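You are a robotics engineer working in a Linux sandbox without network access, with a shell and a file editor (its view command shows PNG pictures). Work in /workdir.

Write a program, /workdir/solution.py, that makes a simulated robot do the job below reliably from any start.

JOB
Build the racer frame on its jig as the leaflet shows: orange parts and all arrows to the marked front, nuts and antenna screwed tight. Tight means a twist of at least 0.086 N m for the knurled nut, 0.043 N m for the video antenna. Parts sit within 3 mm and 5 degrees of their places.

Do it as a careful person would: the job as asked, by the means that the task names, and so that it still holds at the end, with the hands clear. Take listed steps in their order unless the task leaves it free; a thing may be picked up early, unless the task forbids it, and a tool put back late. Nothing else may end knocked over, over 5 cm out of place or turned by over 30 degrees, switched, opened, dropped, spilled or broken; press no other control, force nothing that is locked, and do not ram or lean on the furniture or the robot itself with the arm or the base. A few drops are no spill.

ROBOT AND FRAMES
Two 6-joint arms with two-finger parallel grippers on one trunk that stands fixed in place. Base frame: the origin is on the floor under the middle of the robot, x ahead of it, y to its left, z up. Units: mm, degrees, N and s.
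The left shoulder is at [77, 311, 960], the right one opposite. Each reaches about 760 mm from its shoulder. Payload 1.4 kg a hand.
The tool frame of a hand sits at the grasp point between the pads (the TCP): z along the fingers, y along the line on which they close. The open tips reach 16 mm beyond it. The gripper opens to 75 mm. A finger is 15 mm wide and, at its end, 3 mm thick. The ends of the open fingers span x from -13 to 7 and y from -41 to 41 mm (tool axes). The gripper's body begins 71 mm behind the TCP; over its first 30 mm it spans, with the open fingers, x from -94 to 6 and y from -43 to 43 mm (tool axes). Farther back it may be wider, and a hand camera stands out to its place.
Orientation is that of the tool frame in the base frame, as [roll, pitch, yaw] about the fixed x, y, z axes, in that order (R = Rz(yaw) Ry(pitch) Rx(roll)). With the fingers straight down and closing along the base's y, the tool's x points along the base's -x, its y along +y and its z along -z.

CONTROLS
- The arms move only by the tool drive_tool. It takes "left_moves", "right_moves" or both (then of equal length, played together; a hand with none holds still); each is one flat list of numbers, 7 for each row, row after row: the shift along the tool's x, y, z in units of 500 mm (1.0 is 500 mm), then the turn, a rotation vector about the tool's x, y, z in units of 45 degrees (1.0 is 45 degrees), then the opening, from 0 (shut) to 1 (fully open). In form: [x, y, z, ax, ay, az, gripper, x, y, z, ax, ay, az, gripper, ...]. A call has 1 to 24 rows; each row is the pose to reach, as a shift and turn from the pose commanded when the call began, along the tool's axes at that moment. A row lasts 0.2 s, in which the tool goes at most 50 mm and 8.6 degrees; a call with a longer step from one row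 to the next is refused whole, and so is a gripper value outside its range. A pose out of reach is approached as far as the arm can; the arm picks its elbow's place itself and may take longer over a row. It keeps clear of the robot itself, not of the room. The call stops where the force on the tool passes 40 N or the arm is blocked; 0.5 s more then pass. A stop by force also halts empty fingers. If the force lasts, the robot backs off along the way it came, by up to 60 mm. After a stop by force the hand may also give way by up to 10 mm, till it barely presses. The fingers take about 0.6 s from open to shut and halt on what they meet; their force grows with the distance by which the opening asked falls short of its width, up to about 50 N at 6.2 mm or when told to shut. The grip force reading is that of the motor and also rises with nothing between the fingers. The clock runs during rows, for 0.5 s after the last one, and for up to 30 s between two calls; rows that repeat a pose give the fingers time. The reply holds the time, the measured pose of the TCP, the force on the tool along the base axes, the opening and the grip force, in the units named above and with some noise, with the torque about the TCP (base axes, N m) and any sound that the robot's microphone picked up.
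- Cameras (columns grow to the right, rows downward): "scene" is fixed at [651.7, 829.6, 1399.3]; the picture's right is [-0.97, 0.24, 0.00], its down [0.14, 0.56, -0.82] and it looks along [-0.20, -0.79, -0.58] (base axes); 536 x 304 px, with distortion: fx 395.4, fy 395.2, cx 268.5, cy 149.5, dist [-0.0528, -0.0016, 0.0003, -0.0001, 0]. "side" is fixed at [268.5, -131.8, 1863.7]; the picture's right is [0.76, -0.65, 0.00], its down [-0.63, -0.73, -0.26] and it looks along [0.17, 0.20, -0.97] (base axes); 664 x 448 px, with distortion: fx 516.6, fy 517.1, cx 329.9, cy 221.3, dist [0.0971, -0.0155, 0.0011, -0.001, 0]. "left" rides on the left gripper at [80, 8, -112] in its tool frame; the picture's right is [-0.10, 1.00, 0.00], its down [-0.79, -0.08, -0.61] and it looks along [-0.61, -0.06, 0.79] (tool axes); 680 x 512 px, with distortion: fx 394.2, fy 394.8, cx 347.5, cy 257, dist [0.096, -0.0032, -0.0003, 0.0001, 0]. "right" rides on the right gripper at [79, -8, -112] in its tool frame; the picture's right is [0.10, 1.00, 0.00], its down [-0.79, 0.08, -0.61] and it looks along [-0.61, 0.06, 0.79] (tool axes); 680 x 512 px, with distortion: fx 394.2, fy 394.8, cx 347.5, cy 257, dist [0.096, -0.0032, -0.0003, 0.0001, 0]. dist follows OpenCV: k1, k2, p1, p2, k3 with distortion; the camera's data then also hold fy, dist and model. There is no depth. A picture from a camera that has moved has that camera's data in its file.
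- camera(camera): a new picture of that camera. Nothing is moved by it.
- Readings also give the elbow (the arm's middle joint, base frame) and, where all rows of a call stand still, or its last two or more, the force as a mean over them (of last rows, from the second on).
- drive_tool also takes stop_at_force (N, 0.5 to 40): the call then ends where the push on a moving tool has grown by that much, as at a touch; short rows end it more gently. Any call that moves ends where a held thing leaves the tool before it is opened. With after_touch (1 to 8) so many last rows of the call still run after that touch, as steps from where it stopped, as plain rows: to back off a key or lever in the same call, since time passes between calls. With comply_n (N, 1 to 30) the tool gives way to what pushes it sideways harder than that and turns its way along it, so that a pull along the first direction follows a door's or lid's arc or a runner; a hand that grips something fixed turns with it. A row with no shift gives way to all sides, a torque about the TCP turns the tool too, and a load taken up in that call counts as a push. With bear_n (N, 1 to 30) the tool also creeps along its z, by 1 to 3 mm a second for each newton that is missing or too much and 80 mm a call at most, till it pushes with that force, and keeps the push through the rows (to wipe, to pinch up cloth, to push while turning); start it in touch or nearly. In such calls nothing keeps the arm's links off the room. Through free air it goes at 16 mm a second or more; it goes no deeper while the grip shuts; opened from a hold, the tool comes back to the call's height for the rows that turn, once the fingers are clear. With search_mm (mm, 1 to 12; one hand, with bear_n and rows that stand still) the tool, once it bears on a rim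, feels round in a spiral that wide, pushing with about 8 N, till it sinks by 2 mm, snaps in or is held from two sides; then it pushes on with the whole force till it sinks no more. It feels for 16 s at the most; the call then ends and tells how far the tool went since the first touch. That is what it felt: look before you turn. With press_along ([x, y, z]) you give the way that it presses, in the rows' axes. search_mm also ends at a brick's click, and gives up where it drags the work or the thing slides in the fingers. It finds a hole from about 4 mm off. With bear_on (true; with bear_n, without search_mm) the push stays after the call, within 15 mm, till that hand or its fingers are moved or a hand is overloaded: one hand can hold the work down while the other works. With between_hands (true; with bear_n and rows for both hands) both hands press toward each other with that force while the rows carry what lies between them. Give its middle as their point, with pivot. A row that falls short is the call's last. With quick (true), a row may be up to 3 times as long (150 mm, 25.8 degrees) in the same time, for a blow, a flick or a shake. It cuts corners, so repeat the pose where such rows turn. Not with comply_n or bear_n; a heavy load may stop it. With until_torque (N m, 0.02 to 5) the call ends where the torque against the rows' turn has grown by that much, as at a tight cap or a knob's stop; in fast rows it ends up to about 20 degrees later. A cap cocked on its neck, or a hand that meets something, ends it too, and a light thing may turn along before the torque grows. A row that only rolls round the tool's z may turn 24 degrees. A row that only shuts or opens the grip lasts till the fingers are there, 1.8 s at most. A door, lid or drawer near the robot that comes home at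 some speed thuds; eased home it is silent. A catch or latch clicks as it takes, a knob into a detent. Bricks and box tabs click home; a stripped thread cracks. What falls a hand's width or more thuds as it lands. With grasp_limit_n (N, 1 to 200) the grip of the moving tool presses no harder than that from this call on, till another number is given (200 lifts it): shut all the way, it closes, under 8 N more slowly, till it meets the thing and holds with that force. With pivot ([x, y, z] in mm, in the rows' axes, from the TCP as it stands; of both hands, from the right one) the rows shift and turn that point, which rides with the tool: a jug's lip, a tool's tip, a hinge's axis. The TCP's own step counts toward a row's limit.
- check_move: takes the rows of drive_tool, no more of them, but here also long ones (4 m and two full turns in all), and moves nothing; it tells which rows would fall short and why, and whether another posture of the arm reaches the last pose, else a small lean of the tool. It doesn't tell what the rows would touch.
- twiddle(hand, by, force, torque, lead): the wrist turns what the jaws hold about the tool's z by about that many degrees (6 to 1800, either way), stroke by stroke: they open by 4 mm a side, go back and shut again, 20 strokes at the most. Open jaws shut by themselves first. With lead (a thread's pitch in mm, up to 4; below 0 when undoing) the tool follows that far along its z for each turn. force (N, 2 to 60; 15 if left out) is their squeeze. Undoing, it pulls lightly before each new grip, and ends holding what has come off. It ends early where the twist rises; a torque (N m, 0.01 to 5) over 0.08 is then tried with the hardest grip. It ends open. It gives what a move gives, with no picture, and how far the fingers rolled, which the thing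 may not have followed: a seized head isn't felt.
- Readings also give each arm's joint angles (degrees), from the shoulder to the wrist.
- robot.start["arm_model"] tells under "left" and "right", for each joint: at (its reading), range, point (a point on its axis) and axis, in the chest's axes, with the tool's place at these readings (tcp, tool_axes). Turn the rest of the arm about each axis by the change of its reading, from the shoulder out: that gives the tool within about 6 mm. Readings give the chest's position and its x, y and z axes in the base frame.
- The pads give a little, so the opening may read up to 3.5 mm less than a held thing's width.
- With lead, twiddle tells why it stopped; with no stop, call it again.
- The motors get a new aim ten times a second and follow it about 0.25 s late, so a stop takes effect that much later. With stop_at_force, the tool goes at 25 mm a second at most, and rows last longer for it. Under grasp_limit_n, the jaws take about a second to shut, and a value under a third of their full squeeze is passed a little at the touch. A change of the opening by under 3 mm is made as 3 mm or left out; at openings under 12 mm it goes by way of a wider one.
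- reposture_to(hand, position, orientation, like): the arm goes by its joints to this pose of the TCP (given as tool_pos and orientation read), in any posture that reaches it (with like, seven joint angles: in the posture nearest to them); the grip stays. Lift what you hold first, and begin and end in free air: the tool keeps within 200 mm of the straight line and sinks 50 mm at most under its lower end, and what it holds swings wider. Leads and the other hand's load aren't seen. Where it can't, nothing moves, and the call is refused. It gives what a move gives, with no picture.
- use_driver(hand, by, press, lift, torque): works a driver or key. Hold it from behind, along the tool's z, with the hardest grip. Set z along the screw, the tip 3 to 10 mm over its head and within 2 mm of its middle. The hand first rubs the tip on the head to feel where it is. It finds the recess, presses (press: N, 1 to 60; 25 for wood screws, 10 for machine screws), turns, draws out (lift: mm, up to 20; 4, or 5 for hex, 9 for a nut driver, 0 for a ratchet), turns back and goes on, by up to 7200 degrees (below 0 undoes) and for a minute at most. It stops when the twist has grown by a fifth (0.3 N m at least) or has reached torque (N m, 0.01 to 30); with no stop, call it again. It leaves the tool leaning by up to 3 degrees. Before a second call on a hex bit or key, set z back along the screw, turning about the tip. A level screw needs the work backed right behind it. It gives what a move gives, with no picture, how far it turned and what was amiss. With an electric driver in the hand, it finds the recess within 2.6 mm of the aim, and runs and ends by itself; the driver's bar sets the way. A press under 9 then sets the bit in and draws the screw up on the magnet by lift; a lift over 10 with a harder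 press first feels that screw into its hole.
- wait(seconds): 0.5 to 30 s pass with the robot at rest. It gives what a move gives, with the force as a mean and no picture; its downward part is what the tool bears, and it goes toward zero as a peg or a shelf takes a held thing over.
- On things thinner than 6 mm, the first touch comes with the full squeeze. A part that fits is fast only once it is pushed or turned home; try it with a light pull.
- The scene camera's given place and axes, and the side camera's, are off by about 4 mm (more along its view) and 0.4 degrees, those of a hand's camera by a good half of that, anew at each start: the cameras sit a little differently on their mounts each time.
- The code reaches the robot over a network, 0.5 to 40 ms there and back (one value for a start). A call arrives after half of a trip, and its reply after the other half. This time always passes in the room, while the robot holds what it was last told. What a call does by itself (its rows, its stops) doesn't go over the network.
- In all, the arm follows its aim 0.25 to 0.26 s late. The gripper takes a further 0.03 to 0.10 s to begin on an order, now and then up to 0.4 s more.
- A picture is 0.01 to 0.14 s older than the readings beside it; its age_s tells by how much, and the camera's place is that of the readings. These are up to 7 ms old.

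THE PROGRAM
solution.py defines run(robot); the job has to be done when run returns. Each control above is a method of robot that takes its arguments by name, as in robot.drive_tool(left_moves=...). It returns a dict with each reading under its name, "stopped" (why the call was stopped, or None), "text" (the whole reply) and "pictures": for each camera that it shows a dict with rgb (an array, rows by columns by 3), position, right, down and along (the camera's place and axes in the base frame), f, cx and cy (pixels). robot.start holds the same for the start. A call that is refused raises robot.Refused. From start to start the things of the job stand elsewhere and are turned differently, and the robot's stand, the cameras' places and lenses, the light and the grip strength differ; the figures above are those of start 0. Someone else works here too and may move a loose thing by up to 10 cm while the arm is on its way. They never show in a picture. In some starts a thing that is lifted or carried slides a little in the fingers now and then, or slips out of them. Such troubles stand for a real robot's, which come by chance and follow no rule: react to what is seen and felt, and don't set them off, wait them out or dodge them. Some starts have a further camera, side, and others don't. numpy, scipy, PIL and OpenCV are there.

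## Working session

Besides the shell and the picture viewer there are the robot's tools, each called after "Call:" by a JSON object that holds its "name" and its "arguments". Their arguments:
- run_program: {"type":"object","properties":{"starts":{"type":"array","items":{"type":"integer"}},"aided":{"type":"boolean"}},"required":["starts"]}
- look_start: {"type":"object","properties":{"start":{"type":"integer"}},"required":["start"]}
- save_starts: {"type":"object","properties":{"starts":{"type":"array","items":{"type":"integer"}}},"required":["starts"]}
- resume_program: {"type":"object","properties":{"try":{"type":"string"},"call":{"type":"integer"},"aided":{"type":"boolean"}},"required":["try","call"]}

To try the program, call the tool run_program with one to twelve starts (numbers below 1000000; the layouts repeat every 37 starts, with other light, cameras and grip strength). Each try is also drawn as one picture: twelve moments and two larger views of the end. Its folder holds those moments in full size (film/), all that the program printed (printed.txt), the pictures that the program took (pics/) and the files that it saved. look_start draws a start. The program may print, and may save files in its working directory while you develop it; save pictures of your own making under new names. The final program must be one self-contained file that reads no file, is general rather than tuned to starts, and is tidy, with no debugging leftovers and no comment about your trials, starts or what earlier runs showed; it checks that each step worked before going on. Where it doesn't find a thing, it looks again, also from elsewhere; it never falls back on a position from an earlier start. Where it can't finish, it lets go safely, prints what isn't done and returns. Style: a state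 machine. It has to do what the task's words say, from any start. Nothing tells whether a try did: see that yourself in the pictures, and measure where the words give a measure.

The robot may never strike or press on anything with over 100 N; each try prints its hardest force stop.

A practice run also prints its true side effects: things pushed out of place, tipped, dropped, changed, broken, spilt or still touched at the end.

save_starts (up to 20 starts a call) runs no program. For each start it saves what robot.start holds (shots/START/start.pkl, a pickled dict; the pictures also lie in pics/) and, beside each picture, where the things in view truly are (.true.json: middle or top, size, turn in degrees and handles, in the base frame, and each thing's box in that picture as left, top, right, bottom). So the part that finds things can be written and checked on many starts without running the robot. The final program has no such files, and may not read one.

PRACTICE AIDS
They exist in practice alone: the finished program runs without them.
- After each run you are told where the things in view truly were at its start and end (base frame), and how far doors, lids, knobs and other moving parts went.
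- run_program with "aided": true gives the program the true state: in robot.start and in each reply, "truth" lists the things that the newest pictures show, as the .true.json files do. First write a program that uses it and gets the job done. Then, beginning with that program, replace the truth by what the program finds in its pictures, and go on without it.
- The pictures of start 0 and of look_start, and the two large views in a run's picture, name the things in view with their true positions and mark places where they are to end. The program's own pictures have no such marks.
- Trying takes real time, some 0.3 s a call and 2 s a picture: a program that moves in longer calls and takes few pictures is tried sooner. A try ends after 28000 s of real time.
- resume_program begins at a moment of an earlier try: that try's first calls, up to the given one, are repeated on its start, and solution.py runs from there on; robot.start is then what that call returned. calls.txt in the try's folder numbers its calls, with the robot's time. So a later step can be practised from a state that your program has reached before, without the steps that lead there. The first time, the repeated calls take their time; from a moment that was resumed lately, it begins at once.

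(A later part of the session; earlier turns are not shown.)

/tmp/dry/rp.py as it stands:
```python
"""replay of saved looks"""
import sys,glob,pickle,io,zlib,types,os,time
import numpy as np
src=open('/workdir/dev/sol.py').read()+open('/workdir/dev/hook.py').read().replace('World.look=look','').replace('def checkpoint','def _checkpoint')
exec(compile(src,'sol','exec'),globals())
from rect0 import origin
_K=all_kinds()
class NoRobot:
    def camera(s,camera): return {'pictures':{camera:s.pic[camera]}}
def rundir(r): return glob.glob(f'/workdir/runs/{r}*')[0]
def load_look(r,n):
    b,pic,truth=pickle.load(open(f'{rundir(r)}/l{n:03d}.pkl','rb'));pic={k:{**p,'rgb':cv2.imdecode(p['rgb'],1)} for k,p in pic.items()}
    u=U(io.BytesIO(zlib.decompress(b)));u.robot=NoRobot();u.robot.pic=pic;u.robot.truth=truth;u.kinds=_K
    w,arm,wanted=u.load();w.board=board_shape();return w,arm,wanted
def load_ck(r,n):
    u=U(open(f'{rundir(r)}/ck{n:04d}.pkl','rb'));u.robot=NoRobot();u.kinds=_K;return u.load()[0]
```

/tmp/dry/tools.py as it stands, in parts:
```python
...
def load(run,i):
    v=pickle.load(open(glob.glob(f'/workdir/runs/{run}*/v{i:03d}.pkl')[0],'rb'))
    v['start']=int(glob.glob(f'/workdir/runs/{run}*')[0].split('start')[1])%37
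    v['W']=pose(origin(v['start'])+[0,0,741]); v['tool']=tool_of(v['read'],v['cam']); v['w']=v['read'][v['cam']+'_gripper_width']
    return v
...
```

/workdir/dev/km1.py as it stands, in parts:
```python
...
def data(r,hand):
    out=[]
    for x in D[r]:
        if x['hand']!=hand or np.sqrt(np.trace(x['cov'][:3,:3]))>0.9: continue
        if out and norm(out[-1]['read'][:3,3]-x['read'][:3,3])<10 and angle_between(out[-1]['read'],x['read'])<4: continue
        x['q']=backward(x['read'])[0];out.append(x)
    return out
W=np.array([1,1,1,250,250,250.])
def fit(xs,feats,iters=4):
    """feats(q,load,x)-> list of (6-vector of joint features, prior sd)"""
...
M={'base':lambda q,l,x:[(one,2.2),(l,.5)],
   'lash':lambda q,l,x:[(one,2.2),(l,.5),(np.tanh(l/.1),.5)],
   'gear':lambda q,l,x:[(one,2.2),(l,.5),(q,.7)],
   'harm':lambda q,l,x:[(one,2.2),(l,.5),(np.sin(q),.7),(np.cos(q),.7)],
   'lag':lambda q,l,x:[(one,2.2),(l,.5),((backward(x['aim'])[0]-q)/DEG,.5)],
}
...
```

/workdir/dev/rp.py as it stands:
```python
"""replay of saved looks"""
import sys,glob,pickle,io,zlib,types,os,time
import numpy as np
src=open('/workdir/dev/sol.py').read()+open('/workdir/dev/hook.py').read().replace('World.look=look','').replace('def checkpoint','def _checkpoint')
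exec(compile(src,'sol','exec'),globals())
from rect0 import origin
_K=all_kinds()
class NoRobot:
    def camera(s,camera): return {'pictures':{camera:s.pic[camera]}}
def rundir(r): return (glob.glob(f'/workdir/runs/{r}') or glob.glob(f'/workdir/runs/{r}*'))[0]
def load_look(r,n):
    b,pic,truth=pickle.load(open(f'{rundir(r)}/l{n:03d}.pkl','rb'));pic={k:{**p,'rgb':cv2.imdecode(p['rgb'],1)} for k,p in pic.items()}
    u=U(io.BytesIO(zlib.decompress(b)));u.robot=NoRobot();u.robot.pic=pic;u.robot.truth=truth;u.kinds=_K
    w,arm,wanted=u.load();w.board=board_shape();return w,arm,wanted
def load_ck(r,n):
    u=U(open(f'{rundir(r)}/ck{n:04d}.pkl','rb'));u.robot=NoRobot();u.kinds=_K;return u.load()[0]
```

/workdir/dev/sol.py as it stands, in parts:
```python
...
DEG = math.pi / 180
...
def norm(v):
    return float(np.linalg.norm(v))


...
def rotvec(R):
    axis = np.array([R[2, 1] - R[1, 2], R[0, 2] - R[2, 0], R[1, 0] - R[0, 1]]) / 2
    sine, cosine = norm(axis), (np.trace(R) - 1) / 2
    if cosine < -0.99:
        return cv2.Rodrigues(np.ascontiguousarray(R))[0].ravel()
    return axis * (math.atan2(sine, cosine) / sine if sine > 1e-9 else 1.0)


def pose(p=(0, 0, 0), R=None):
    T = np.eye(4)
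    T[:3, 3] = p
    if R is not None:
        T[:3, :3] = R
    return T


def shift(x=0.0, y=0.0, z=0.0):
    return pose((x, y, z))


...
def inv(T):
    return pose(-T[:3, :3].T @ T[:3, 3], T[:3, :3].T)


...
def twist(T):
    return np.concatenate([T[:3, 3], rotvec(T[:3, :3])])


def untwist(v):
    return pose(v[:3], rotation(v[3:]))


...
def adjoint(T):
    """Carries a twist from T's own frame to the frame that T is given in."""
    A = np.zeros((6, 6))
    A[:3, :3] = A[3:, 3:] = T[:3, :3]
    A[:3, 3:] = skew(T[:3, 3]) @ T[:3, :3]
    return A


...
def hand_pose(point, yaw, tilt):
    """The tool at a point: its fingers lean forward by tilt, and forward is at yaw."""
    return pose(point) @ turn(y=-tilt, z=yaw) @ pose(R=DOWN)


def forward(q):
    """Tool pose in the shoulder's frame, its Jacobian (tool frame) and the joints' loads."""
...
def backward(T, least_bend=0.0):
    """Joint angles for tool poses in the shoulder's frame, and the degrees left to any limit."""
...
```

```bash
cd /workdir/dev; cat > km3.py <<'E'
from km1 import *
np.set_printoptions(precision=1,suppress=True,linewidth=200)
O=json.load(open('origins.json'))
for r in D:
    for hand,s in(('left',1),('right',-1)):
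        xs=data(r,hand)
        if len(xs)<15: continue
        p,b=fit(xs,M['base'],6);o=O[int(r.split('start')[1])%37]
        S=xs[0]['stand']@untwist(p[:6]);true=np.array([60-o[0],s*300-o[1],219])
        print(r,hand[0],len(xs),'prior',xs[0]['stand'][:3,3]-true,'fit',S[:3,3]-true,rotvec(S[:3,:3])/DEG,'off',p[12:18]/DEG,'flex',p[18:]/DEG,'rms %.1f'%np.sqrt((b**2).sum(1).mean()))
E
python3 km3.py; grep -n "chest\|point" ../start0/*.txt ../start0/*.json 2>/dev/null | head -5; python3 - <<'E'
import pickle,glob
f=sorted(glob.glob('/workdir/shots/*/start.pkl'))[0];s=pickle.load(open(f,'rb'));print(f,s['arm_model']['left'],s['chest position'])
E
```

```text
027_start100 l 31 prior [-1.8 -5.5 -5.3] fit [-6.  -1.4 -2. ] [-0.  -0.6  0. ] off [-0.1 -0.5  0.6 -1.6  0.  -2.7] flex [ 0.   0.1 -0.   0.3  0.8 -0. ] rms 0.9
027_start100 r 155 prior [-1.3 -5.5 -5.7] fit [ 10.9   4.2 -10.2] [ 0.  -0.8  0. ] off [ 0.  -1.3 -0.1  3.9 -0.4  5.7] flex [ 0.   0.1 -0.   0.2  0.4 -0. ] rms 1.2
027_start101 l 62 prior [ 2.  -6.2 -1.5] fit [13.4  0.2 -2.6] [ 0.2 -0.8  0. ] off [ 0.7  0.2  0.1  2.9 -1.9 -0.5] flex [ 0.   0.   0.1  0.4  1.  -0. ] rms 1.0
027_start101 r 45 prior [ 1.8 -6.2  0.2] fit [ 3.1  1.  -0.7] [ 0.1 -1.1  0. ] off [ 0.4 -0.   0.7 -0.1 -1.1  0. ] flex [ 0.   0.1  0.   0.3  0.3 -0. ] rms 0.8
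027_start76 l 36 prior [ 0.3 -0.3 -4. ] fit [13.9  0.8 -3.6] [-0.3 -1.  -0.2] off [ 0.4  0.9 -0.8  4.2 -0.4 -0.8] flex [ 0.   0.   0.1  0.3  1.  -0. ] rms 1.3
027_start76 r 154 prior [-2.4 -0.2 -4.6] fit [ 3.5  1.4 -3.4] [ 0.  -1.3 -0.2] off [ 0.6  0.   0.4  0.7 -0.9  1.6] flex [0.  0.1 0.  0.3 0.6 0. ] rms 0.9
027_start78 l 105 prior [ 1.4 -2.1 -2.7] fit [-11.3   1.2  -2.4] [ 0. -1. -0.] off [ 0.1 -0.7  0.4 -2.5 -0.5 -0.7] flex [ 0.   0.1 -0.   0.4  0.7 -0. ] rms 1.1
027_start78 r 86 prior [ 1.3 -2.1 -2.9] fit [ 7.6  1.  -3.2] [ 0.1 -0.7  0. ] off [ 0.2  0.  -0.3  2.2 -0.6  0.6] flex [ 0.   0.   0.   0.3  0.7 -0. ] rms 0.9
027_start81 l 115 prior [1.4 4.3 5.1] fit [10.2 -2.2 -5. ] [-0.  -1.4 -0.1] off [-0.1  0.5 -0.2  2.9  1.  -0.1] flex [ 0.   0.1  0.   0.3  1.1 -0. ] rms 1.2
027_start81 r 100 prior [0.4 4.3 4.4] fit [14.7  1.4 -5.5] [ 0.  -1.3 -0.1] off [-0.4 -0.1  0.3  3.2  1.1  1.4] flex [ 0.   0.1  0.1  0.3  1.  -0. ] rms 1.2
027_start82 l 53 prior [-1.9  1.1 -3.3] fit [ 2.7 -0.4 -2.3] [-0.1 -1.   0. ] off [ 0.2 -0.   0.5  0.3 -0.6 -1.5] flex [0.  0.1 0.  0.3 0.8 0. ] rms 0.8
027_start82 r 142 prior [-1.5  1.1 -4. ] fit [-3.8  6.9 -1.3] [ 0.1 -1.   0. ] off [-0.4  0.3 -0.3 -0.6  0.   6.7] flex [ 0.   0.1  0.   0.3  0.4 -0. ] rms 0.9
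027_start83 l 59 prior [-4.3  2.5 -3.9] fit [-3.2  0.1  0. ] [-0.1 -1.  -0.5] off [ 0.5  0.5 -0.1 -0.8  0.2  0.2] flex [ 0.   0.   0.1  0.3  0.8 -0. ] rms 1.0
027_start83 r 138 prior [-9.6  2.5 -5.6] fit [ 0.8 -4.5 -1.6] [-0.1 -0.9 -0.5] off [-0.1 -0.   0.4 -0.2  2.  -5. ] flex [ 0.   0.   0.1  0.2  0.6 -0. ] rms 0.9
027_start86 l 133 prior [-4.3  3.  10.5] fit [15.4 -6.1 -9.2] [-0.2 -1.1 -0.1] off [-0.5 -1.5  0.7  4.7  3.1 -2.6] flex [ 0.   0.2 -0.2  0.5  1.  -0. ] rms 1.8
027_start86 r 55 prior [-5.3  3.   9.3] fit [ 2.5 -1.2 -0.6] [ 0.2 -0.9 -0.1] off [ 0.3  0.1  0.4 -0.  -0.6 -2. ] flex [0.  0.1 0.  0.4 0.6 0. ] rms 1.0
027_start87 l 26 prior [ 3.  -4.7  2.1] fit [-2.2  1.6 -1.6] [-0.1 -0.9  0. ] off [ 0.2 -0.4  0.5 -1.  -0.5  2.3] flex [ 0.   0.1  0.1  0.1  1.1 -0. ] rms 0.9
027_start87 r 148 prior [ 2.9 -4.7  1.8] fit [11.2  3.4 -5.7] [ 0.1 -1.1  0. ] off [ 0.2 -0.7  0.7  2.6 -0.8  2. ] flex [0.  0.1 0.  0.3 0.8 0. ] rms 1.1
027_start89 l 42 prior [ 8.1 -0.6 -2.9] fit [11.1 -4.8 -2. ] [-0.4 -1.1  0. ] off [-0.6  0.4 -0.1  2.4  3.2  0.8] flex [ 0.   0.   0.2  0.2  0.5 -0. ] rms 1.1
027_start89 r 137 prior [ 8.6 -0.6 -0.7] fit [-2.8  2.8 -1.8] [ 0.2 -0.8  0.1] off [ 0.7 -0.2  0.4 -1.1 -2.3  2.3] flex [0.  0.  0.  0.4 0.9 0. ] rms 0.8
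027_start94 l 153 prior [12.6  4.8 -6.9] fit [ 7.4  4.8 -3. ] [ 0.  -1.5 -0.1] off [ 0.7  0.2  0.6  1.2 -2.7  1.6] flex [ 0.   0.1  0.1  0.3  0.8 -0. ] rms 1.1
027_start94 r 62 prior [10.9  4.8 -7.1] fit [-26.2  -2.5   2. ] [ 0.2 -1.2 -0.1] off [ 0.2  0.8 -1.2 -5.5 -0.6 -2.6] flex [0.  0.  0.2 0.1 0.9 0. ] rms 1.9
027_start98 l 96 prior [ 3.3  0.8 -5.6] fit [11.3  1.2 -3.2] [ 0.  -1.4 -0.1] off [-0.1  0.3  0.6  2.3  1.1  3.4] flex [0.  0.1 0.  0.4 1.  0. ] rms 1.0
027_start98 r 73 prior [ 2.6  0.8 -3.4] fit [24.8 -2.3 -5.9] [-0.2 -1.  -0.1] off [-0.1 -0.1 -0.   6.2  1.5  0.5] flex [ 0.   0.1  0.1  0.2  1.1 -0. ] rms 1.3
028_start122 l 119 prior [ 0.4 -1.5  0.3] fit [11.9 -1.7 -6. ] [-0.  -0.7 -0.2] off [-0.1 -0.3 -0.5  3.5  1.4 -1.3] flex [0.  0.  0.1 0.4 0.7 0.1] rms 1.3
028_start122 r 79 prior [-2.  -1.5  0.9] fit [ 9.7  0.7 -3.4] [ 0.1 -1.2 -0.2] off [-0.1 -0.2  0.8  1.6  1.   4.1] flex [0.  0.1 0.  0.3 1.  0. ] rms 1.1
028_start125 l 71 prior [-0.7  3.2 -8.1] fit [ 1.   2.3 -2.5] [-0.1 -1.   0.3] off [-0.   0.4 -0.1  0.2 -0.9  2.4] flex [0.  0.  0.  0.4 1.2 0. ] rms 1.1
028_start125 r 89 prior [ 2.7  3.2 -8.7] fit [-7.7  2.4 -1.9] [ 0.1 -1.4  0.3] off [ 0.   0.2  0.3 -2.  -0.5  5.1] flex [0.  0.1 0.  0.3 0.9 0. ] rms 0.9
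028_start129 l 57 prior [ 4.3 -3.7  2. ] fit [ 9.4  0.3 -3.8] [-0.3 -0.5 -0.1] off [-0.6  0.2 -0.8  3.1  2.   0.5] flex [ 0.   0.1  0.   0.5  0.5 -0. ] rms 1.3
028_start129 r 120 prior [ 3.6 -3.7 -0.3] fit [-3.6  1.5 -1.1] [-0.  -1.1 -0.1] off [ 0.2  0.6 -0.4 -0.5 -0.5  0.8] flex [ 0.   0.   0.   0.3  0.9 -0. ] rms 0.9
028_start130 l 37 prior [  0.9  -5.3 -10.5] fit [-30.2   1.2   4.9] [-0.1 -0.7  0.3] off [-0.4  0.6 -1.3 -6.4  0.  -1.5] flex [0.  0.1 0.2 0.4 1.  0. ] rms 2.2
028_start130 r 132 prior [ 3.9 -5.3 -9.4] fit [ 3.6 -4.6 -2.2] [-0.1 -1.1  0.2] off [-0.6 -0.1  0.4  0.4  1.8 -3.3] flex [0.  0.1 0.  0.3 0.8 0. ] rms 0.9
028_start133 l 67 prior [ -2.1 -15.1  -5.1] fit [-6.  -1.2 -0.4] [-0.3 -0.9 -0.3] off [-0.2 -0.1  0.5 -1.9  1.7  1.1] flex [0.  0.  0.  0.3 0.9 0. ] rms 1.0
028_start133 r 105 prior [ -5.1 -15.1  -4.3] fit [-8.7 -2.2 -0.7] [ 0.2 -1.  -0.2] off [ 0.9 -0.2  0.4 -2.4 -1.7 -3.7] flex [0.  0.1 0.  0.4 1.1 0. ] rms 1.0
028_start134 l 46 prior [ 4.6 -5.2 -4.8] fit [-5.1 -1.   0.2] [-0.1 -1.2 -0. ] off [ 0.   0.1  0.1 -1.8  0.3 -0.9] flex [ 0.   0.1  0.1  0.3  0.4 -0. ] rms 1.0
028_start134 r 126 prior [ 4.4 -5.2 -4. ] fit [16.4  3.3 -9.2] [ 0.4 -1.   0. ] off [ 0.5 -1.1  0.1  5.1 -2.4  0.3] flex [ 0.   0.1 -0.1  0.3  0.7  0. ] rms 2.4
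028_start136 l 34 prior [ 2.7  2.9 -7.1] fit [ 5.5  0.9 -5.3] [-0.2 -0.8 -0. ] off [ 0.4 -0.7  0.5  1.1 -1.3  0.6] flex [0.  0.1 0.  0.2 1.3 0. ] rms 1.1
028_start136 r 165 prior [ 2.2  2.9 -7.1] fit [ 1.4 -0.5 -1. ] [ 0.  -1.5 -0. ] off [ 0.2  0.5  0.4 -0.3 -0.6 -2. ] flex [ 0.   0.   0.   0.3  0.8 -0. ] rms 0.9
028_start139 l 96 prior [-13.8  -2.5   1.9] fit [-4.   3.2  0.3] [-0.1 -0.8  0.2] off [ 0.   0.2 -0.1 -0.9 -0.9  2.6] flex [0.  0.  0.  0.4 0.7 0. ] rms 1.0
028_start139 r 80 prior [-11.8  -2.5  -0.3] fit [11.4 -0.6 -3.3] [ 0.2 -0.9  0.2] off [ 0.4 -0.2  0.2  2.5 -0.7  2.6] flex [ 0.   0.1  0.1  0.3  0.8 -0. ] rms 1.0
028_start141 l 35 prior [ 0.9 -1.   2.7] fit [ 0.6  0.7 -1. ] [-0.3 -0.9 -0.2] off [-0.   0.2  0.5 -0.1  0.8  2.9] flex [ 0.   0.   0.   0.1  0.5 -0. ] rms 0.9
028_start141 r 131 prior [-0.7 -1.   1.3] fit [-7.8  3.5  0.4] [-0.  -0.8 -0.1] off [ 0.6 -0.1  0.2 -2.1 -1.8  1.8] flex [ 0.   0.1  0.   0.3  0.9 -0. ] rms 0.9
028_start143 l 37 prior [ 2.5 -7.5  1.6] fit [10.1 12.3 -1.6] [-0.  -1.2  0.1] off [-0.2  0.4 -0.   2.1 -1.9  9. ] flex [0.  0.1 0.2 0.2 0.5 0. ] rms 1.0
028_start143 r 118 prior [ 3.6 -7.5  2.8] fit [12.4 -1.3 -4.4] [ 0.4 -0.7  0.1] off [ 0.4 -0.  -0.3  3.4 -1.5 -2.8] flex [0.  0.1 0.1 0.3 1.3 0. ] rms 1.0
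028_start144 l 87 prior [-2.4  0.6 -7. ] fit [-32.    3.9  -0.1] [ 0.2 -0.7 -0.1] off [-0.9  0.2 -1.6 -6.1  1.8  0.2] flex [ 0.   0.   0.2  0.5  0.8 -0. ] rms 4.3
028_start144 r 115 prior [-2.4  0.6 -6.7] fit [13.9  0.6 -5.8] [ 0.3 -0.8  0. ] off [ 0.2 -0.7  0.4  3.4 -0.3  2.6] flex [ 0.   0.1  0.   0.4  1.1 -0. ] rms 1.6
028_start146 l 40 prior [  1.1  -1.  -10.1] fit [ 2.5 -2.3 -1.4] [ 0.  -0.9  0. ] off [ 0.  -0.1 -0.1  0.3  0.1 -3.6] flex [0.  0.1 0.1 0.2 0.4 0. ] rms 1.0
028_start146 r 119 prior [  1.4  -1.  -10.4] fit [ 9.6  3.2 -4.1] [-0.1 -1.4  0. ] off [-0.1  0.2  0.3  2.4 -0.3  1.9] flex [ 0.   0.1  0.   0.4  0.9 -0. ] rms 0.9
/workdir/shots/0/start.pkl {'at': [-33.95, 4.63, 0.0, 101.19, 73.6, 90.66, -34.02], 'range': [[-148.0, 173.0], [-88.0, 118.0], [0.0, 0.0], [2.0, 175.0], [-88.0, 88.0], [2.0, 178.0], [-118.0, 118.0]], 'point': [[60.0, 300.0, -40.9], [76.6, 311.1, 0.0], [76.6, 311.1, 0.0], [94.3, 323.1, 263.1], [303.4, 463.9, 254.1], [336.8, 486.4, 180.5], [304.1, 464.8, 144.8]], 'axis': [[0.0, 0.0, -1.0], [-0.5585, 0.8295, 0.0], [0.0, 0.0, 0.0], [-0.5585, 0.8295, 0.0], [-0.5585, 0.8295, 0.0], [0.8294, 0.5585, 0.0101], [-0.002, -0.0151, 0.9999]], 'slides': [False, False, False, False, False, False, False], 'tcp': [260.3, 466.9, 13.7], 'tool_axes': [[-1.0, 0.0011, -0.0019], [0.0011, 0.9999, 0.0151], [0.002, 0.0151, -0.9999]]} [0.2, -0.1, 960.0]
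```

```bash
cd /workdir/dev; cat > km4.py <<'E'
from km1 import *
from scipy.optimize import least_squares
np.set_printoptions(precision=1,suppress=True,linewidth=200)
O=json.load(open('origins.json'))
def pred(p,q,S,mode):
    off,flex,c=p[12:18],p[18:24],p[24:27]
    T,J,load=forward(q+off);dq=off+flex*load
    if mode[0]=='lin':
        T0,J0,_=forward(q if mode[2]==0 else q+dq);R=T0[:3,:3];Wt=np.array([1,1,1,200,200,200.]);A=Wt[:,None]*J0
        e=np.r_[R.T@c,0,0,0];dq=dq+A.T@np.linalg.solve(A@A.T+mode[1]**2*np.eye(6),e);c=0*c
    return pose(c)@S@untwist(p[:6])@forward(q+dq)[0]@untwist(p[6:12])
def fit2(r,hand,mode,xs):
    o=O[int(r.split('start')[1])%37];S=shift(60-o[0],(300 if hand=='left' else -300)-o[1],219)
    sd=np.r_[[2]*3,[.8*DEG]*3,[.4]*3,[.25*DEG]*3,[3*DEG]*6,[.5*DEG]*6,[20]*3]
    def f(z):
        p=z*sd;return np.r_[np.concatenate([W*twist(inv(pred(p,x['q'],S,mode))@x['T']) for x in xs])/.6,z]
    s=least_squares(f,np.zeros(27),loss='soft_l1',f_scale=2,max_nfev=12);b=f(s.x)[:-27].reshape(-1,6)*.6
    return s.x*sd,b
if __name__=='__main__':
  for r,hand in [('028_start144','left'),('028_start130','left'),('027_start94','right'),('028_start134','right'),('027_start86','left'),('027_start98','right')][int(sys.argv[1])::2]:
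    xs=data(r,hand);xs=[x for i,x in enumerate(xs) if i%max(1,len(xs)//40)==0 or x['q'][2]<45*DEG and i%2]
    for mode in (('exact',),('lin',0,0),('lin',20,0),('lin',40,0),('lin',0,1)):
        p,b=fit2(r,hand,mode,xs);res=np.linalg.norm(b,axis=1)
        print(r,hand[0],len(xs),mode,'rms %.2f med %.2f max %.1f'%(np.sqrt((res**2).mean()),np.median(res),res.max()),'c',p[24:],'stand',p[:3],p[3:6]/DEG,'off',p[12:18]/DEG,flush=True)
E
(python3 km4.py 0 > /tmp/a0 & python3 km4.py 1 > /tmp/a1; wait); cat /tmp/a0 /tmp/a1
```

```text
028_start144 l 56 ('exact',) rms 5.08 med 2.26 max 18.3 c [-33.5   4.9   0.1] stand [-0.3  0.   0. ] [ 0.1 -0.8 -0.1] off [-0.9  0.7 -2.1 -5.8  1.7  0.3]
028_start144 l 56 ('lin', 0, 0) rms 13.21 med 11.73 max 24.5 c [-13.6  -3.4  -3.3] stand [-0.5  0.2 -0.3] [ 0.1 -0.  -0. ] off [-0.7 -0.7  0.2 -3.4  1.5 -0.1]
028_start144 l 56 ('lin', 20, 0) rms 5.90 med 2.13 max 19.2 c [-26.1   2.5   8.9] stand [-8.8  3.  -2.9] [ 0.  -1.2 -0.1] off [-1.   2.8 -2.4 -7.1  1.8  0.4]
028_start144 l 56 ('lin', 40, 0) rms 5.03 med 2.43 max 18.6 c [ 10.    5.9 -17.8] stand [-42.1  -1.2  14.5] [ 0.1 -0.6 -0.1] off [-1.  -0.6 -1.3 -5.5  1.7  0.3]
028_start144 l 56 ('lin', 0, 1) rms 26.02 med 23.30 max 89.8 c [-13.7  -3.   -3.6] stand [-0.1 -0.  -0. ] [-0.  -0.  -0.1] off [-1.5 -0.5 -0.3 -0.9 -0.   0.1]
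027_start94 r 62 ('exact',) rms 1.95 med 1.16 max 7.6 c [-26.1  -2.5   2. ] stand [-0.2 -0.   0. ] [ 0.2 -1.2  0. ] off [ 0.   0.8 -1.2 -5.5 -0.6 -2.6]
027_start94 r 62 ('lin', 0, 0) rms 1.04 med 0.90 max 2.3 c [-20.3   0.5   3.7] stand [-3.1 -2.1 -1.3] [ 0.2 -1.1  0. ] off [ 0.   0.1  0.  -5.8 -0.6 -2.6]
027_start94 r 62 ('lin', 20, 0) rms 2.11 med 1.21 max 8.0 c [-23.1  -4.1   4.2] stand [-3.2  1.4 -1. ] [ 0.3 -1.4  0. ] off [ 0.   1.1 -0.7 -5.9 -0.5 -2.7]
027_start94 r 62 ('lin', 40, 0) rms 1.97 med 1.16 max 7.1 c [3.  0.6 5.4] stand [-28.1  -3.   -3.3] [ 0.2 -1.1  0. ] off [ 0.   0.7 -1.  -5.6 -0.6 -2.6]
027_start94 r 62 ('lin', 0, 1) rms 1.07 med 0.99 max 2.2 c [-20.8  -0.2   3.1] stand [-2.6 -1.2 -0.6] [ 0.1 -0.9  0. ] off [ 0.  -0.1  0.1 -5.8 -0.6 -2.6]
027_start86 l 57 ('exact',) rms 2.27 med 2.24 max 3.7 c [13.4 -4.8 -4. ] stand [ 0.1 -0.  -0. ] [ 0.  -0.5 -0. ] off [-0.6 -0.4 -0.8  4.2  3.1 -2.7]
027_start86 l 57 ('lin', 0, 0) rms 1.43 med 1.26 max 2.7 c [14.4 -4.9 -4.1] stand [ 2.8 -1.8 -0.3] [-0.2 -1.  -0. ] off [-0.6 -0.7  0.9  3.6  3.1 -2.7]
027_start86 l 57 ('lin', 20, 0) rms 1.82 med 1.55 max 3.8 c [  8.9  -2.5 -13. ] stand [ 7.9 -3.8  1.5] [-0.3 -0.9 -0. ] off [-0.6 -2.4  1.3  5.1  3.2 -2.6]
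027_start86 l 57 ('lin', 40, 0) rms 1.86 med 1.59 max 4.4 c [  6.9   0.1 -16.5] stand [ 9.8 -5.6  2.9] [-0.3 -1.  -0.1] off [-0.7 -2.8  1.2  5.3  3.2 -2.6]
027_start86 l 57 ('lin', 0, 1) rms 1.43 med 1.22 max 2.7 c [14.1 -5.2 -3.6] stand [ 3.1 -1.6 -0.4] [-0.1 -0.9 -0. ] off [-0.6 -0.8  0.9  3.6  3.1 -2.6]
028_start130 l 37 ('exact',) rms 2.14 med 1.52 max 5.6 c [-30.8   1.3   5.7] stand [-0.2  0.   0.1] [-0.  -0.7 -0. ] off [-0.1  0.9 -1.7 -6.4  0.  -1.5]
028_start130 l 37 ('lin', 0, 0) rms 1.24 med 1.12 max 3.2 c [-22.1  -1.6   5.7] stand [-5.1  1.7  0.2] [ 0.  -0.7 -0. ] off [-0.2  0.2 -0.2 -6.9  0.1 -1.3]
028_start130 l 37 ('lin', 20, 0) rms 2.36 med 1.55 max 6.3 c [-27.2   2.9   7.5] stand [-3.7 -1.3 -1.2] [-0.1 -1.2 -0. ] off [-0.2  1.4 -2.  -6.8  0.  -1.4]
028_start130 l 37 ('lin', 40, 0) rms 2.13 med 1.50 max 5.6 c [-0.2 -0.3  5.6] stand [-30.5   1.5   0.7] [-0.  -0.6 -0. ] off [-0.1  0.9 -1.6 -6.4  0.  -1.5]
028_start130 l 37 ('lin', 0, 1) rms 1.35 med 1.21 max 3.3 c [-20.1   0.7   5. ] stand [-7.4 -0.5  0.8] [ 0.1 -0.6 -0. ] off [-0.2  0.1 -0.2 -6.8 -0.1 -1.3]
028_start134 r 51 ('exact',) rms 2.91 med 1.30 max 14.6 c [ 16.2   2.8 -11.7] stand [ 0.1  0.  -0.1] [ 0.4 -0.9  0. ] off [ 0.5 -2.   0.4  5.6 -2.5  0.2]
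028_start134 r 51 ('lin', 0, 0) rms 2.66 med 1.30 max 14.2 c [16.8  2.2 -4.2] stand [1.  0.7 0.2] [ 0.4 -1.   0. ] off [ 0.6 -0.1  0.1  4.  -2.5  0.2]
028_start134 r 51 ('lin', 20, 0) rms 2.97 med 1.52 max 14.7 c [ 13.4   0.6 -11.4] stand [4.1 2.6 1.1] [ 0.4 -0.9  0. ] off [ 0.6 -1.8  0.4  5.4 -2.5  0.3]
028_start134 r 51 ('lin', 40, 0) rms 2.86 med 1.27 max 14.5 c [  6.8   0.2 -15. ] stand [10.5  3.   1.4] [ 0.4 -0.9  0. ] off [ 0.6 -2.4  0.7  5.7 -2.5  0.2]
028_start134 r 51 ('lin', 0, 1) rms 2.58 med 1.10 max 14.0 c [16.8  1.3 -6.2] stand [0.8 2.2 0. ] [ 0.3 -0.8  0. ] off [ 0.6 -0.7  0.3  4.4 -2.5  0.2]
027_start98 r 73 ('exact',) rms 1.62 med 1.53 max 3.5 c [24.6 -2.2 -5.2] stand [ 0.2 -0.  -0.1] [-0.2 -0.7 -0. ] off [-0.2 -0.4 -0.3  6.   1.3  0.5]
027_start98 r 73 ('lin', 0, 0) rms 1.09 med 0.99 max 1.8 c [23.8 -1.8 -4.8] stand [1.7 0.  0.7] [-0.3 -1.2 -0. ] off [-0.2  0.5  0.2  5.8  1.4  0.5]
027_start98 r 73 ('lin', 20, 0) rms 2.08 med 1.81 max 5.1 c [26.3 -1.9 -0.9] stand [0.4 0.  0.1] [-0.2 -0.6 -0. ] off [-0.1  0.2 -0.1  5.4  1.1  0.5]
027_start98 r 73 ('lin', 40, 0) rms 2.78 med 2.09 max 7.6 c [25.8 -1.5 -2.7] stand [0.8 0.3 0.2] [-0.3 -0.6 -0. ] off [-0.2  0.4 -0.5  6.3  1.2  0.6]
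027_start98 r 73 ('lin', 0, 1) rms 1.12 med 1.03 max 1.9 c [22.9 -1.7 -5. ] stand [ 2.3 -0.1  0.9] [-0.3 -1.  -0. ] off [-0.2  0.3  0.2  5.8  1.5  0.5]
```

```bash
cd /workdir/dev; cat > km5.py <<'E'
from km1 import *
np.set_printoptions(precision=1,suppress=True,linewidth=200)
O=json.load(open('origins.json'))
Wt=np.array([1,1,1,200,200,200.])
def fit3(r,hand,xs,lam=0.,iters=7,ssd=1.5,flexsd=.5):
    o=O[int(r.split('start')[1])%37];S=shift(60-o[0],(300 if hand=='left' else -300)-o[1],219)
    sd=np.r_[[ssd]*3,[.8*DEG]*3,[.4]*3,[.25*DEG]*3,[3*DEG]*6,[flexsd*DEG]*6,[20]*3];p=np.zeros(27)
    Ks=[]
    for x in xs:
        T0,J0,_=forward(x['q']);A=Wt[:,None]*J0;Ks.append(A.T@np.linalg.solve(A@A.T+lam**2*np.eye(6),np.vstack([T0[:3,:3].T,np.zeros((3,3))])))
    for it in range(iters):
        A=[];b=[]
        for x,K in zip(xs,Ks):
            load=forward(x['q']+p[12:18])[2];T,J,_=forward(x['q']+p[12:18]+p[18:24]*load+K@p[24:])
            M=S@untwist(p[:6])@T@untwist(p[6:12])
            A.append(W[:,None]*np.hstack([adjoint(inv(T)),np.eye(6),J,J*load,J@K]));b.append(W*twist(inv(M)@x['T']))
        A=np.array(A);b=np.array(b);res=np.linalg.norm(b,axis=1)
        w=1/np.sqrt(1+(res/3)**2) if it>1 else np.ones(len(xs))
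        if it<4: w=w*np.array([x['q'][2]>50*DEG for x in xs])
        AA=(A*w[:,None,None]).reshape(-1,len(p))/.6;bb=(b*w[:,None]).ravel()/.6
        p=p+np.linalg.solve(AA.T@AA+np.diag(sd**-2.),AA.T@bb-p/sd**2)
    return p,b
if __name__=='__main__':
  if sys.argv[1]=='lam':
   for r,hand in [('028_start144','left'),('028_start130','left'),('027_start94','right'),('028_start134','right'),('027_start86','left'),('027_start98','right')]:
    xs=data(r,hand)
    for lam in (0,2,4,6,9):
        p,b=fit3(r,hand,xs,lam);res=np.linalg.norm(b,axis=1)
        print(r,hand[0],len(xs),lam,'rms %.2f med %.2f max %.1f'%(np.sqrt((res**2).mean()),np.median(res),res.max()),'c',p[24:],'stand',p[:3],p[3:6]/DEG,'off',p[12:18]/DEG,flush=True)
  else:
    P=[]
    for r in D:
        for hand in('left','right'):
            xs=data(r,hand);p,b=fit3(r,hand,xs,float(sys.argv[1]));res=np.linalg.norm(b,axis=1);P.append(np.r_[p,np.sqrt((res**2).mean()),hand=='left'])
    np.save('km5.npy',P)
E
(python3 km5.py lam > /tmp/a0 & python3 km5.py 4 > /tmp/a1; wait); cat /tmp/a0 /tmp/a1; python3 - <<'E'
import numpy as np
np.set_printoptions(precision=2,suppress=True,linewidth=200)
P=np.load('km5.npy');D=np.pi/180
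off=P[:,12:18]/D;c=P[:,24:27];print('rms',P[:,27].round(1))
print('off mean',off.mean(0),'sd',off.std(0));print('flex mean',P[:,18:24].mean(0)/D,'sd',P[:,18:24].std(0)/D);print('stand',P[:,:3].mean(0),P[:,:3].std(0),P[:,3:6].mean(0)/D,P[:,3:6].std(0)/D);print('hand',P[:,6:9].mean(0),P[:,6:9].std(0),P[:,9:12].mean(0)/D,P[:,9:12].std(0)/D)
for name,m in(('all',P[:,28]>-1),('left',P[:,28]>0),('right',P[:,28]==0)):
    A=np.c_[off[m],np.ones(m.sum())];k=np.linalg.lstsq(A,c[m],rcond=None)[0];print(name);print(k.T,(c[m]-A@k).std(0))
E
```

```text
028_start144 l 87 0 rms 9.58 med 1.14 max 81.8 c [-22.5   1.3   4.8] stand [-5.4  0.8 -1.9] [ 0.2 -0.6 -0.1] off [-0.9 -0.1 -0.2 -6.9  1.8  0.3]
028_start144 l 87 2 rms 4.34 med 1.14 max 21.8 c [-22.8   1.1   5.2] stand [-5.1  1.1 -2.1] [ 0.2 -0.6 -0.1] off [-0.9 -0.  -0.3 -6.9  1.8  0.3]
028_start144 l 87 4 rms 4.34 med 1.11 max 21.8 c [-23.4   1.2   5.3] stand [-4.6  0.9 -2.1] [ 0.2 -0.7 -0.1] off [-0.9  0.  -0.2 -6.9  1.8  0.3]
028_start144 l 87 6 rms 4.36 med 1.05 max 21.8 c [-24.4   1.6   5.4] stand [-3.7  0.5 -1.9] [ 0.2 -0.7 -0.1] off [-0.9  0.1 -0.2 -6.9  1.7  0.3]
028_start144 l 87 9 rms 4.48 med 1.08 max 22.0 c [-26.6   3.2   5.6] stand [-1.8 -1.  -1.5] [ 0.2 -0.7 -0.1] off [-0.9  0.3 -0.2 -7.   1.7  0.3]
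028_start130 l 37 0 rms 1.25 med 1.12 max 3.1 c [-23.1  -2.2   6.1] stand [-3.7  2.2 -0.3] [ 0.  -0.7 -0. ] off [-0.2  0.2 -0.  -6.9  0.1 -1.3]
028_start130 l 37 2 rms 1.25 med 1.12 max 3.1 c [-23.2  -2.1   6.1] stand [-3.6  2.1 -0.3] [ 0.  -0.7 -0. ] off [-0.2  0.2 -0.1 -6.9  0.1 -1.3]
028_start130 l 37 4 rms 1.23 med 1.13 max 3.0 c [-23.6  -1.7   6.1] stand [-3.3  1.8 -0.2] [ 0.  -0.7 -0. ] off [-0.2  0.2 -0.1 -6.9  0.1 -1.3]
028_start130 l 37 6 rms 1.20 med 1.11 max 2.9 c [-24.3  -1.1   6. ] stand [-2.8  1.2 -0.2] [ 0.  -0.8 -0. ] off [-0.2  0.3 -0.2 -6.9  0.1 -1.3]
028_start130 l 37 9 rms 1.18 med 1.11 max 2.8 c [-25.7   0.3   5.9] stand [-1.7  0.1 -0.2] [ 0.  -0.8 -0. ] off [-0.2  0.5 -0.5 -6.8  0.1 -1.3]
027_start94 r 62 0 rms 1.05 med 0.91 max 2.3 c [-20.4   0.3   3.5] stand [-2.9 -1.8 -1.1] [ 0.1 -1.   0. ] off [ 0.   0.1  0.1 -5.8 -0.6 -2.6]
027_start94 r 62 2 rms 1.04 med 0.91 max 2.2 c [-20.5   0.2   3.4] stand [-2.8 -1.7 -1. ] [ 0.1 -1.   0. ] off [ 0.   0.1  0.1 -5.8 -0.6 -2.6]
027_start94 r 62 4 rms 1.03 med 0.91 max 2.1 c [-20.9   0.    3.3] stand [-2.4 -1.5 -0.9] [ 0.1 -1.1  0. ] off [ 0.   0.1  0.1 -5.8 -0.6 -2.6]
027_start94 r 62 6 rms 1.02 med 0.90 max 2.0 c [-21.7  -0.3   3.1] stand [-1.8 -1.2 -0.6] [ 0.1 -1.1  0. ] off [ 0.   0.2  0.1 -5.8 -0.6 -2.7]
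027_start94 r 62 9 rms 1.04 med 0.89 max 1.9 c [-23.2  -1.1   2.6] stand [-0.5 -0.5 -0.1] [ 0.1 -1.1  0. ] off [ 0.   0.3  0.1 -5.8 -0.6 -2.7]
028_start134 r 126 0 rms 1.92 med 1.01 max 14.8 c [16.3  2.7 -4.6] stand [ 1.3  1.  -0.2] [ 0.4 -1.   0. ] off [ 0.5  0.   0.1  4.1 -2.5  0.3]
028_start134 r 126 2 rms 1.93 med 1.01 max 14.8 c [16.3  2.7 -4.6] stand [ 1.3  0.9 -0.2] [ 0.4 -1.   0. ] off [ 0.5  0.   0.1  4.1 -2.5  0.3]
028_start134 r 126 4 rms 1.95 med 1.02 max 14.9 c [16.3  2.8 -4.7] stand [ 1.3  0.9 -0.3] [ 0.4 -1.   0. ] off [ 0.5 -0.   0.1  4.1 -2.5  0.3]
028_start134 r 126 6 rms 1.99 med 1.04 max 15.0 c [16.2  2.9 -4.8] stand [ 1.4  0.8 -0.4] [ 0.4 -1.   0. ] off [ 0.5 -0.1  0.2  4.2 -2.5  0.3]
028_start134 r 126 9 rms 2.07 med 1.07 max 15.3 c [15.9  3.  -5.4] stand [ 1.8  0.8 -0.4] [ 0.4 -1.   0. ] off [ 0.5 -0.3  0.2  4.3 -2.5  0.3]
027_start86 l 133 0 rms 1.31 med 1.11 max 3.0 c [14.4 -6.2 -5. ] stand [ 2.7 -0.8  0.5] [-0.2 -1.1 -0. ] off [-0.6 -0.5  0.8  3.6  3.1 -2.6]
027_start86 l 133 2 rms 1.32 med 1.12 max 3.0 c [14.5 -6.2 -5. ] stand [ 2.7 -0.8  0.5] [-0.2 -1.1 -0. ] off [-0.6 -0.5  0.8  3.6  3.1 -2.6]
027_start86 l 133 4 rms 1.34 med 1.13 max 3.0 c [14.6 -6.1 -5. ] stand [ 2.7 -0.9  0.4] [-0.2 -1.1 -0. ] off [-0.6 -0.6  0.8  3.6  3.1 -2.6]
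027_start86 l 133 6 rms 1.37 med 1.14 max 3.1 c [14.6 -6.1 -5.2] stand [ 2.7 -1.   0.2] [-0.2 -1.  -0. ] off [-0.6 -0.7  0.9  3.7  3.1 -2.6]
027_start86 l 133 9 rms 1.46 med 1.16 max 3.2 c [14.5 -6.  -6. ] stand [ 3.  -1.1  0.2] [-0.2 -1.  -0. ] off [-0.6 -1.   0.9  3.9  3.1 -2.6]
027_start98 r 73 0 rms 1.07 med 1.00 max 1.8 c [23.7 -1.3 -5.6] stand [ 2.1 -0.5  1.3] [-0.3 -1.3 -0. ] off [-0.2  0.5  0.2  5.8  1.4  0.5]
027_start98 r 73 2 rms 1.07 med 1.00 max 1.8 c [23.6 -1.3 -5.7] stand [ 2.1 -0.5  1.3] [-0.3 -1.3 -0. ] off [-0.2  0.5  0.2  5.8  1.4  0.5]
027_start98 r 73 4 rms 1.08 med 1.00 max 1.8 c [23.6 -1.4 -5.7] stand [ 2.1 -0.4  1.3] [-0.3 -1.3 -0. ] off [-0.2  0.5  0.2  5.9  1.4  0.5]
027_start98 r 73 6 rms 1.09 med 1.02 max 1.9 c [23.6 -1.6 -5.8] stand [ 2.2 -0.2  1.3] [-0.3 -1.3 -0. ] off [-0.2  0.4  0.2  5.9  1.4  0.5]
027_start98 r 73 9 rms 1.13 med 1.02 max 2.1 c [23.3 -1.9 -6.1] stand [2.5 0.1 1.4] [-0.3 -1.2 -0. ] off [-0.2  0.4  0.2  6.   1.4  0.5]
rms [0.9 1.  1.  0.8 1.1 0.9 1.  0.9 1.1 1.  0.8 0.9 1.  0.9 1.3 1.  0.9 0.9 1.  0.8 1.1 1.  1.  1.1 1.2 1.1 1.  0.9 1.1 0.9 1.2 0.9 1.  1.  1.  2.  1.1 0.9 0.9 0.9 0.9 0.9 0.9 0.9 4.3 1.4 1.  0.9]
off mean [ 0.04  0.03  0.31  0.45 -0.11  0.64] sd [0.38 0.33 0.35 2.71 1.37 2.78]
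flex mean [0.   0.06 0.05 0.3  0.8  0.  ] sd [0.   0.01 0.04 0.07 0.24 0.01]
stand [-0.03  0.09  0.03] [1.26 0.77 0.48] [ 0.   -1.02  0.  ] [0.17 0.25 0.03]
hand [ 0.34  0.05 -0.37] [0.24 0.09 0.31] [ 0.04  0.03 -0.02] [0.05 0.07 0.03]
all
[[-1.7   0.79  3.64  3.78 -0.53 -0.06  0.47]
 [-5.97  0.42  0.31 -0.02 -2.45  0.61 -0.06]
 [-0.54  1.94  0.12 -0.85 -0.11 -0.08 -1.67]] [1.21 0.83 0.82]
left
[[-3.38  1.45  2.47  3.78 -0.95 -0.11  0.8 ]
 [-5.16 -0.31 -0.26 -0.09 -2.24  0.8  -0.26]
 [-0.37  2.1  -0.17 -0.91  0.03 -0.01 -1.52]] [1.18 0.84 0.79]
right
[[ 0.64  0.19  4.63  3.89  0.06 -0.11  0.01]
 [-5.34  0.08  0.22  0.02 -2.11  0.52  0.41]
 [-0.2   1.72  0.57 -0.75 -0.26 -0.15 -2.07]] [0.77 0.43 0.66]
```

```bash
cd /workdir/dev; cp -r ../src ../old/src_028; cp sol.py /tmp/sol_old.py; grep -n "errors\|LOWEST\|_ends\|\.stand\b" ../src/*.py | grep -v "^../src/40" | cut -c1-170; grep -n "errors\|stand" fake.py | head; sed -n 1,75p ../src/10_geom.py
```

```text
../src/60_world.py:129:        """The pose of a thing (None: of the board) in the world, and how all the errors move it."""
../src/60_world.py:168:        own = arm.finger_bodies(inv(arm.mount)) + [(self.slab, T @ arm.stand)]
../src/70_plan.py:257:    inward = unit((arm.stand[:3, 3] - tool[:3, 3]) * [1, 1, 0])
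../src/70_plan.py:325:    bearing = math.degrees(math.atan2(*(np.asarray(target)[:2] - arm.stand[:2, 3])[::-1]))
../src/75_skills.py:28:    rest = hand_pose(apply(arm.stand, (200, 167 if arm.hand == "left" else -167, 15)), 0, 0)
../src/80_job.py:118:        arm = min(self.world.arms, key=lambda a: abs(a.stand[1, 3] - y) + RNG.uniform(0, 150))
"""Builds the racer frame on its jig.

Every picture of a hand camera is matched against edge models of the board and the parts.
That gives the true pose of the hand, of the part it holds and of the pins it goes onto.
The world frame is the board's: origin on its top under the middle of the frame, x to the
frame's tail, z up. Poses are 4x4 matrices, twists are (shift in mm, turn in radians).
"""
import collections
import contextlib
import itertools
import math

import cv2
import numpy as np
from scipy.linalg import block_diag
from scipy.spatial import ConvexHull, cKDTree

cv2.setNumThreads(1)
RNG = np.random.default_rng(0)
DEG = math.pi / 180
UP = np.array([0.0, 0.0, 1.0])


# ---------------------------------------------------------------- poses

def unit(v):
    v = np.asarray(v, float)
    return v / np.maximum(np.linalg.norm(v, axis=-1, keepdims=True), 1e-12)


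def norm(v):
    return float(np.linalg.norm(v))


def wrap(degrees):
    return (degrees + 180) % 360 - 180


def rotation(vector):
    return cv2.Rodrigues(np.asarray(vector, float))[0]


def rotvec(R):
    axis = np.array([R[2, 1] - R[1, 2], R[0, 2] - R[2, 0], R[1, 0] - R[0, 1]]) / 2
    sine, cosine = norm(axis), (np.trace(R) - 1) / 2
    if cosine < -0.99:
        return cv2.Rodrigues(np.ascontiguousarray(R))[0].ravel()
    return axis * (math.atan2(sine, cosine) / sine if sine > 1e-9 else 1.0)


def pose(p=(0, 0, 0), R=None):
    T = np.eye(4)
    T[:3, 3] = p
    if R is not None:
        T[:3, :3] = R
    return T


def shift(x=0.0, y=0.0, z=0.0):
    return pose((x, y, z))


def turn(x=0.0, y=0.0, z=0.0):
    """Turns about the fixed x, y and z axes in that order, in degrees."""
    return pose(R=rotation([0, 0, z * DEG]) @ rotation([0, y * DEG, 0]) @ rotation([x * DEG, 0, 0]))


def inv(T):
    return pose(-T[:3, :3].T @ T[:3, 3], T[:3, :3].T)


def apply(T, points):
    return np.asarray(points) @ T[:3, :3].T + T[:3, 3]
```

```bash
cd /workdir/dev; cat > km6.py <<'E'
from km1 import *
np.set_printoptions(precision=2,suppress=True,linewidth=200)
O=json.load(open('origins.json'))
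Wt=np.array([1,1,1,200,200,200.])
def prep(r,hand):
    xs=[x for x in data(r,hand) if x['q'][2]>46*DEG];xs=xs[::max(1,len(xs)//35)]
    for x in xs:
        T0,J0,_=forward(x['q']);A=Wt[:,None]*J0;x['K']=A.T@np.linalg.solve(A@A.T+16*np.eye(6),np.vstack([T0[:3,:3].T,np.zeros((3,3))]))
    o=O[int(r.split('start')[1])%37];return xs,shift(60-o[0],(300 if hand=='left' else -300)-o[1],219)
def fit4(xs,S,P,iters=4):
    sd=np.r_[[1.5]*3,[.8*DEG]*3,[.4]*3,[.25*DEG]*3,[3*DEG]*6,[.5*DEG]*6];p=np.zeros(24)
    for it in range(iters):
        A=[];b=[]
        for x in xs:
            G=np.eye(6)-x['K']@P;load=forward(x['q']+G@p[12:18])[2];T,J,_=forward(x['q']+G@p[12:18]+p[18:24]*load)
            M=S@untwist(p[:6])@T@untwist(p[6:12])
            A.append(W[:,None]*np.hstack([adjoint(inv(T)),np.eye(6),J@G,J*load]));b.append(W*twist(inv(M)@x['T']))
        A=np.array(A);b=np.array(b);res=np.linalg.norm(b,axis=1)
        w=1/np.sqrt(1+(res/3)**2) if it>1 else np.ones(len(xs))
        AA=(A*w[:,None,None]).reshape(-1,len(p))/.6;bb=(b*w[:,None]).ravel()/.6
        p=p+np.linalg.solve(AA.T@AA+np.diag(sd**-2.),AA.T@bb-p/sd**2)
    return p,bb@bb+((p/sd)**2).sum()
sets=[prep(r,h) for r in D for h in('left','right')]
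for r_,z in list(itertools.product((200,260,340,420),(14,-80,-180)))[int(sys.argv[1])::2]:
    T,J,_=forward(backward(hand_pose((r_,0,z),0,0))[0]);P=T[:3,:3]@J[:3]
    out=[fit4(xs,S,P) for xs,S in sets];p=np.array([o[0] for o in out])
    print(r_,z,'cost %.0f'%sum(o[1] for o in out),'stand',p[:,:3].mean(0),p[:,:3].std(0),p[:,3:6].mean(0)/DEG,p[:,3:6].std(0)/DEG,'off',p[:,12:18].mean(0)/DEG,p[:,12:18].std(0)/DEG,'flex',p[:,18:].mean(0)/DEG,flush=True)
E
(python3 km6.py 0 > /tmp/a0 & python3 km6.py 1 > /tmp/a1; wait); cat /tmp/a0 /tmp/a1
```

```text
200 14 cost 5616 stand [ 0.56 -0.04 -2.34] [0.62 0.48 1.06] [ 0.01 -1.   -0.02] [0.17 0.24 0.34] off [ 0.05  0.09  0.23  0.41 -0.11  0.64] [0.73 0.3  0.3  2.65 1.36 2.78] flex [0.   0.05 0.06 0.29 0.83 0.  ]
200 -180 cost 5584 stand [-0.38 -0.02 -1.95] [0.8  0.49 0.79] [ 0.01 -1.   -0.03] [0.17 0.24 0.34] off [ 0.06  0.11  0.23  0.37 -0.12  0.64] [0.73 0.34 0.3  2.66 1.36 2.78] flex [0.   0.05 0.07 0.29 0.83 0.  ]
260 -80 cost 5604 stand [ 0.07 -0.01 -2.31] [0.65 0.44 0.99] [ 0.01 -1.   -0.02] [0.17 0.23 0.22] off [ 0.04  0.05  0.25  0.4  -0.12  0.64] [0.6  0.32 0.31 2.66 1.36 2.78] flex [0.   0.05 0.06 0.29 0.83 0.  ]
340 14 cost 5613 stand [ 0.29 -0.01 -2.28] [0.71 0.44 1.06] [ 0.01 -0.98 -0.01] [0.17 0.23 0.13] off [ 0.04 -0.08  0.32  0.44 -0.12  0.64] [0.48 0.29 0.34 2.65 1.36 2.78] flex [0.   0.06 0.05 0.3  0.82 0.  ]
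340 -180 cost 5599 stand [-0.29  0.01 -2.04] [0.76 0.46 0.91] [ 0.01 -0.98 -0.01] [0.17 0.22 0.13] off [ 0.04 -0.06  0.32  0.42 -0.12  0.64] [0.48 0.3  0.33 2.66 1.36 2.78] flex [0.   0.06 0.06 0.3  0.81 0.  ]
420 -80 cost 5605 stand [ 0.11  0.   -2.04] [0.68 0.47 0.98] [ 0.01 -0.97 -0.  ] [0.16 0.22 0.1 ] off [ 0.03 -0.14  0.36  0.46 -0.12  0.64] [0.4  0.28 0.35 2.66 1.37 2.78] flex [0.   0.06 0.05 0.3  0.81 0.  ]
200 -80 cost 5599 stand [ 0.15 -0.03 -2.22] [0.62 0.48 0.97] [ 0.01 -1.01 -0.02] [0.17 0.24 0.34] off [ 0.05  0.13  0.22  0.39 -0.12  0.64] [0.73 0.33 0.29 2.65 1.36 2.78] flex [0.   0.05 0.07 0.29 0.83 0.  ]
260 14 cost 5615 stand [ 0.42 -0.02 -2.39] [0.66 0.44 1.07] [ 0.01 -0.99 -0.01] [0.17 0.23 0.23] off [ 0.04  0.02  0.26  0.42 -0.12  0.64] [0.6  0.3  0.31 2.65 1.36 2.78] flex [0.   0.05 0.06 0.3  0.83 0.  ]
260 -180 cost 5591 stand [-0.36  0.   -2.05] [0.79 0.44 0.85] [ 0.01 -0.99 -0.02] [0.17 0.23 0.22] off [ 0.05  0.04  0.27  0.39 -0.12  0.64] [0.6  0.32 0.31 2.66 1.36 2.78] flex [0.   0.05 0.07 0.29 0.82 0.  ]
340 -80 cost 5609 stand [ 0.01  0.   -2.25] [0.68 0.44 1.02] [ 0.01 -0.98 -0.01] [0.17 0.23 0.13] off [ 0.04 -0.05  0.31  0.43 -0.12  0.64] [0.48 0.3  0.33 2.66 1.36 2.78] flex [0.   0.06 0.06 0.3  0.82 0.  ]
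420 14 cost 5598 stand [ 0.45 -0.01 -1.93] [0.76 0.47 0.94] [ 0.01 -0.97 -0.  ] [0.17 0.22 0.11] off [ 0.03 -0.17  0.38  0.48 -0.12  0.64] [0.39 0.28 0.37 2.65 1.37 2.78] flex [0.   0.06 0.04 0.31 0.81 0.  ]
420 -180 cost 5600 stand [-0.11  0.01 -1.93] [0.7  0.48 0.9 ] [ 0.01 -0.97 -0.  ] [0.17 0.22 0.1 ] off [ 0.03 -0.14  0.36  0.45 -0.12  0.64] [0.4  0.28 0.35 2.67 1.37 2.78] flex [0.   0.06 0.05 0.3  0.81 0.  ]
```

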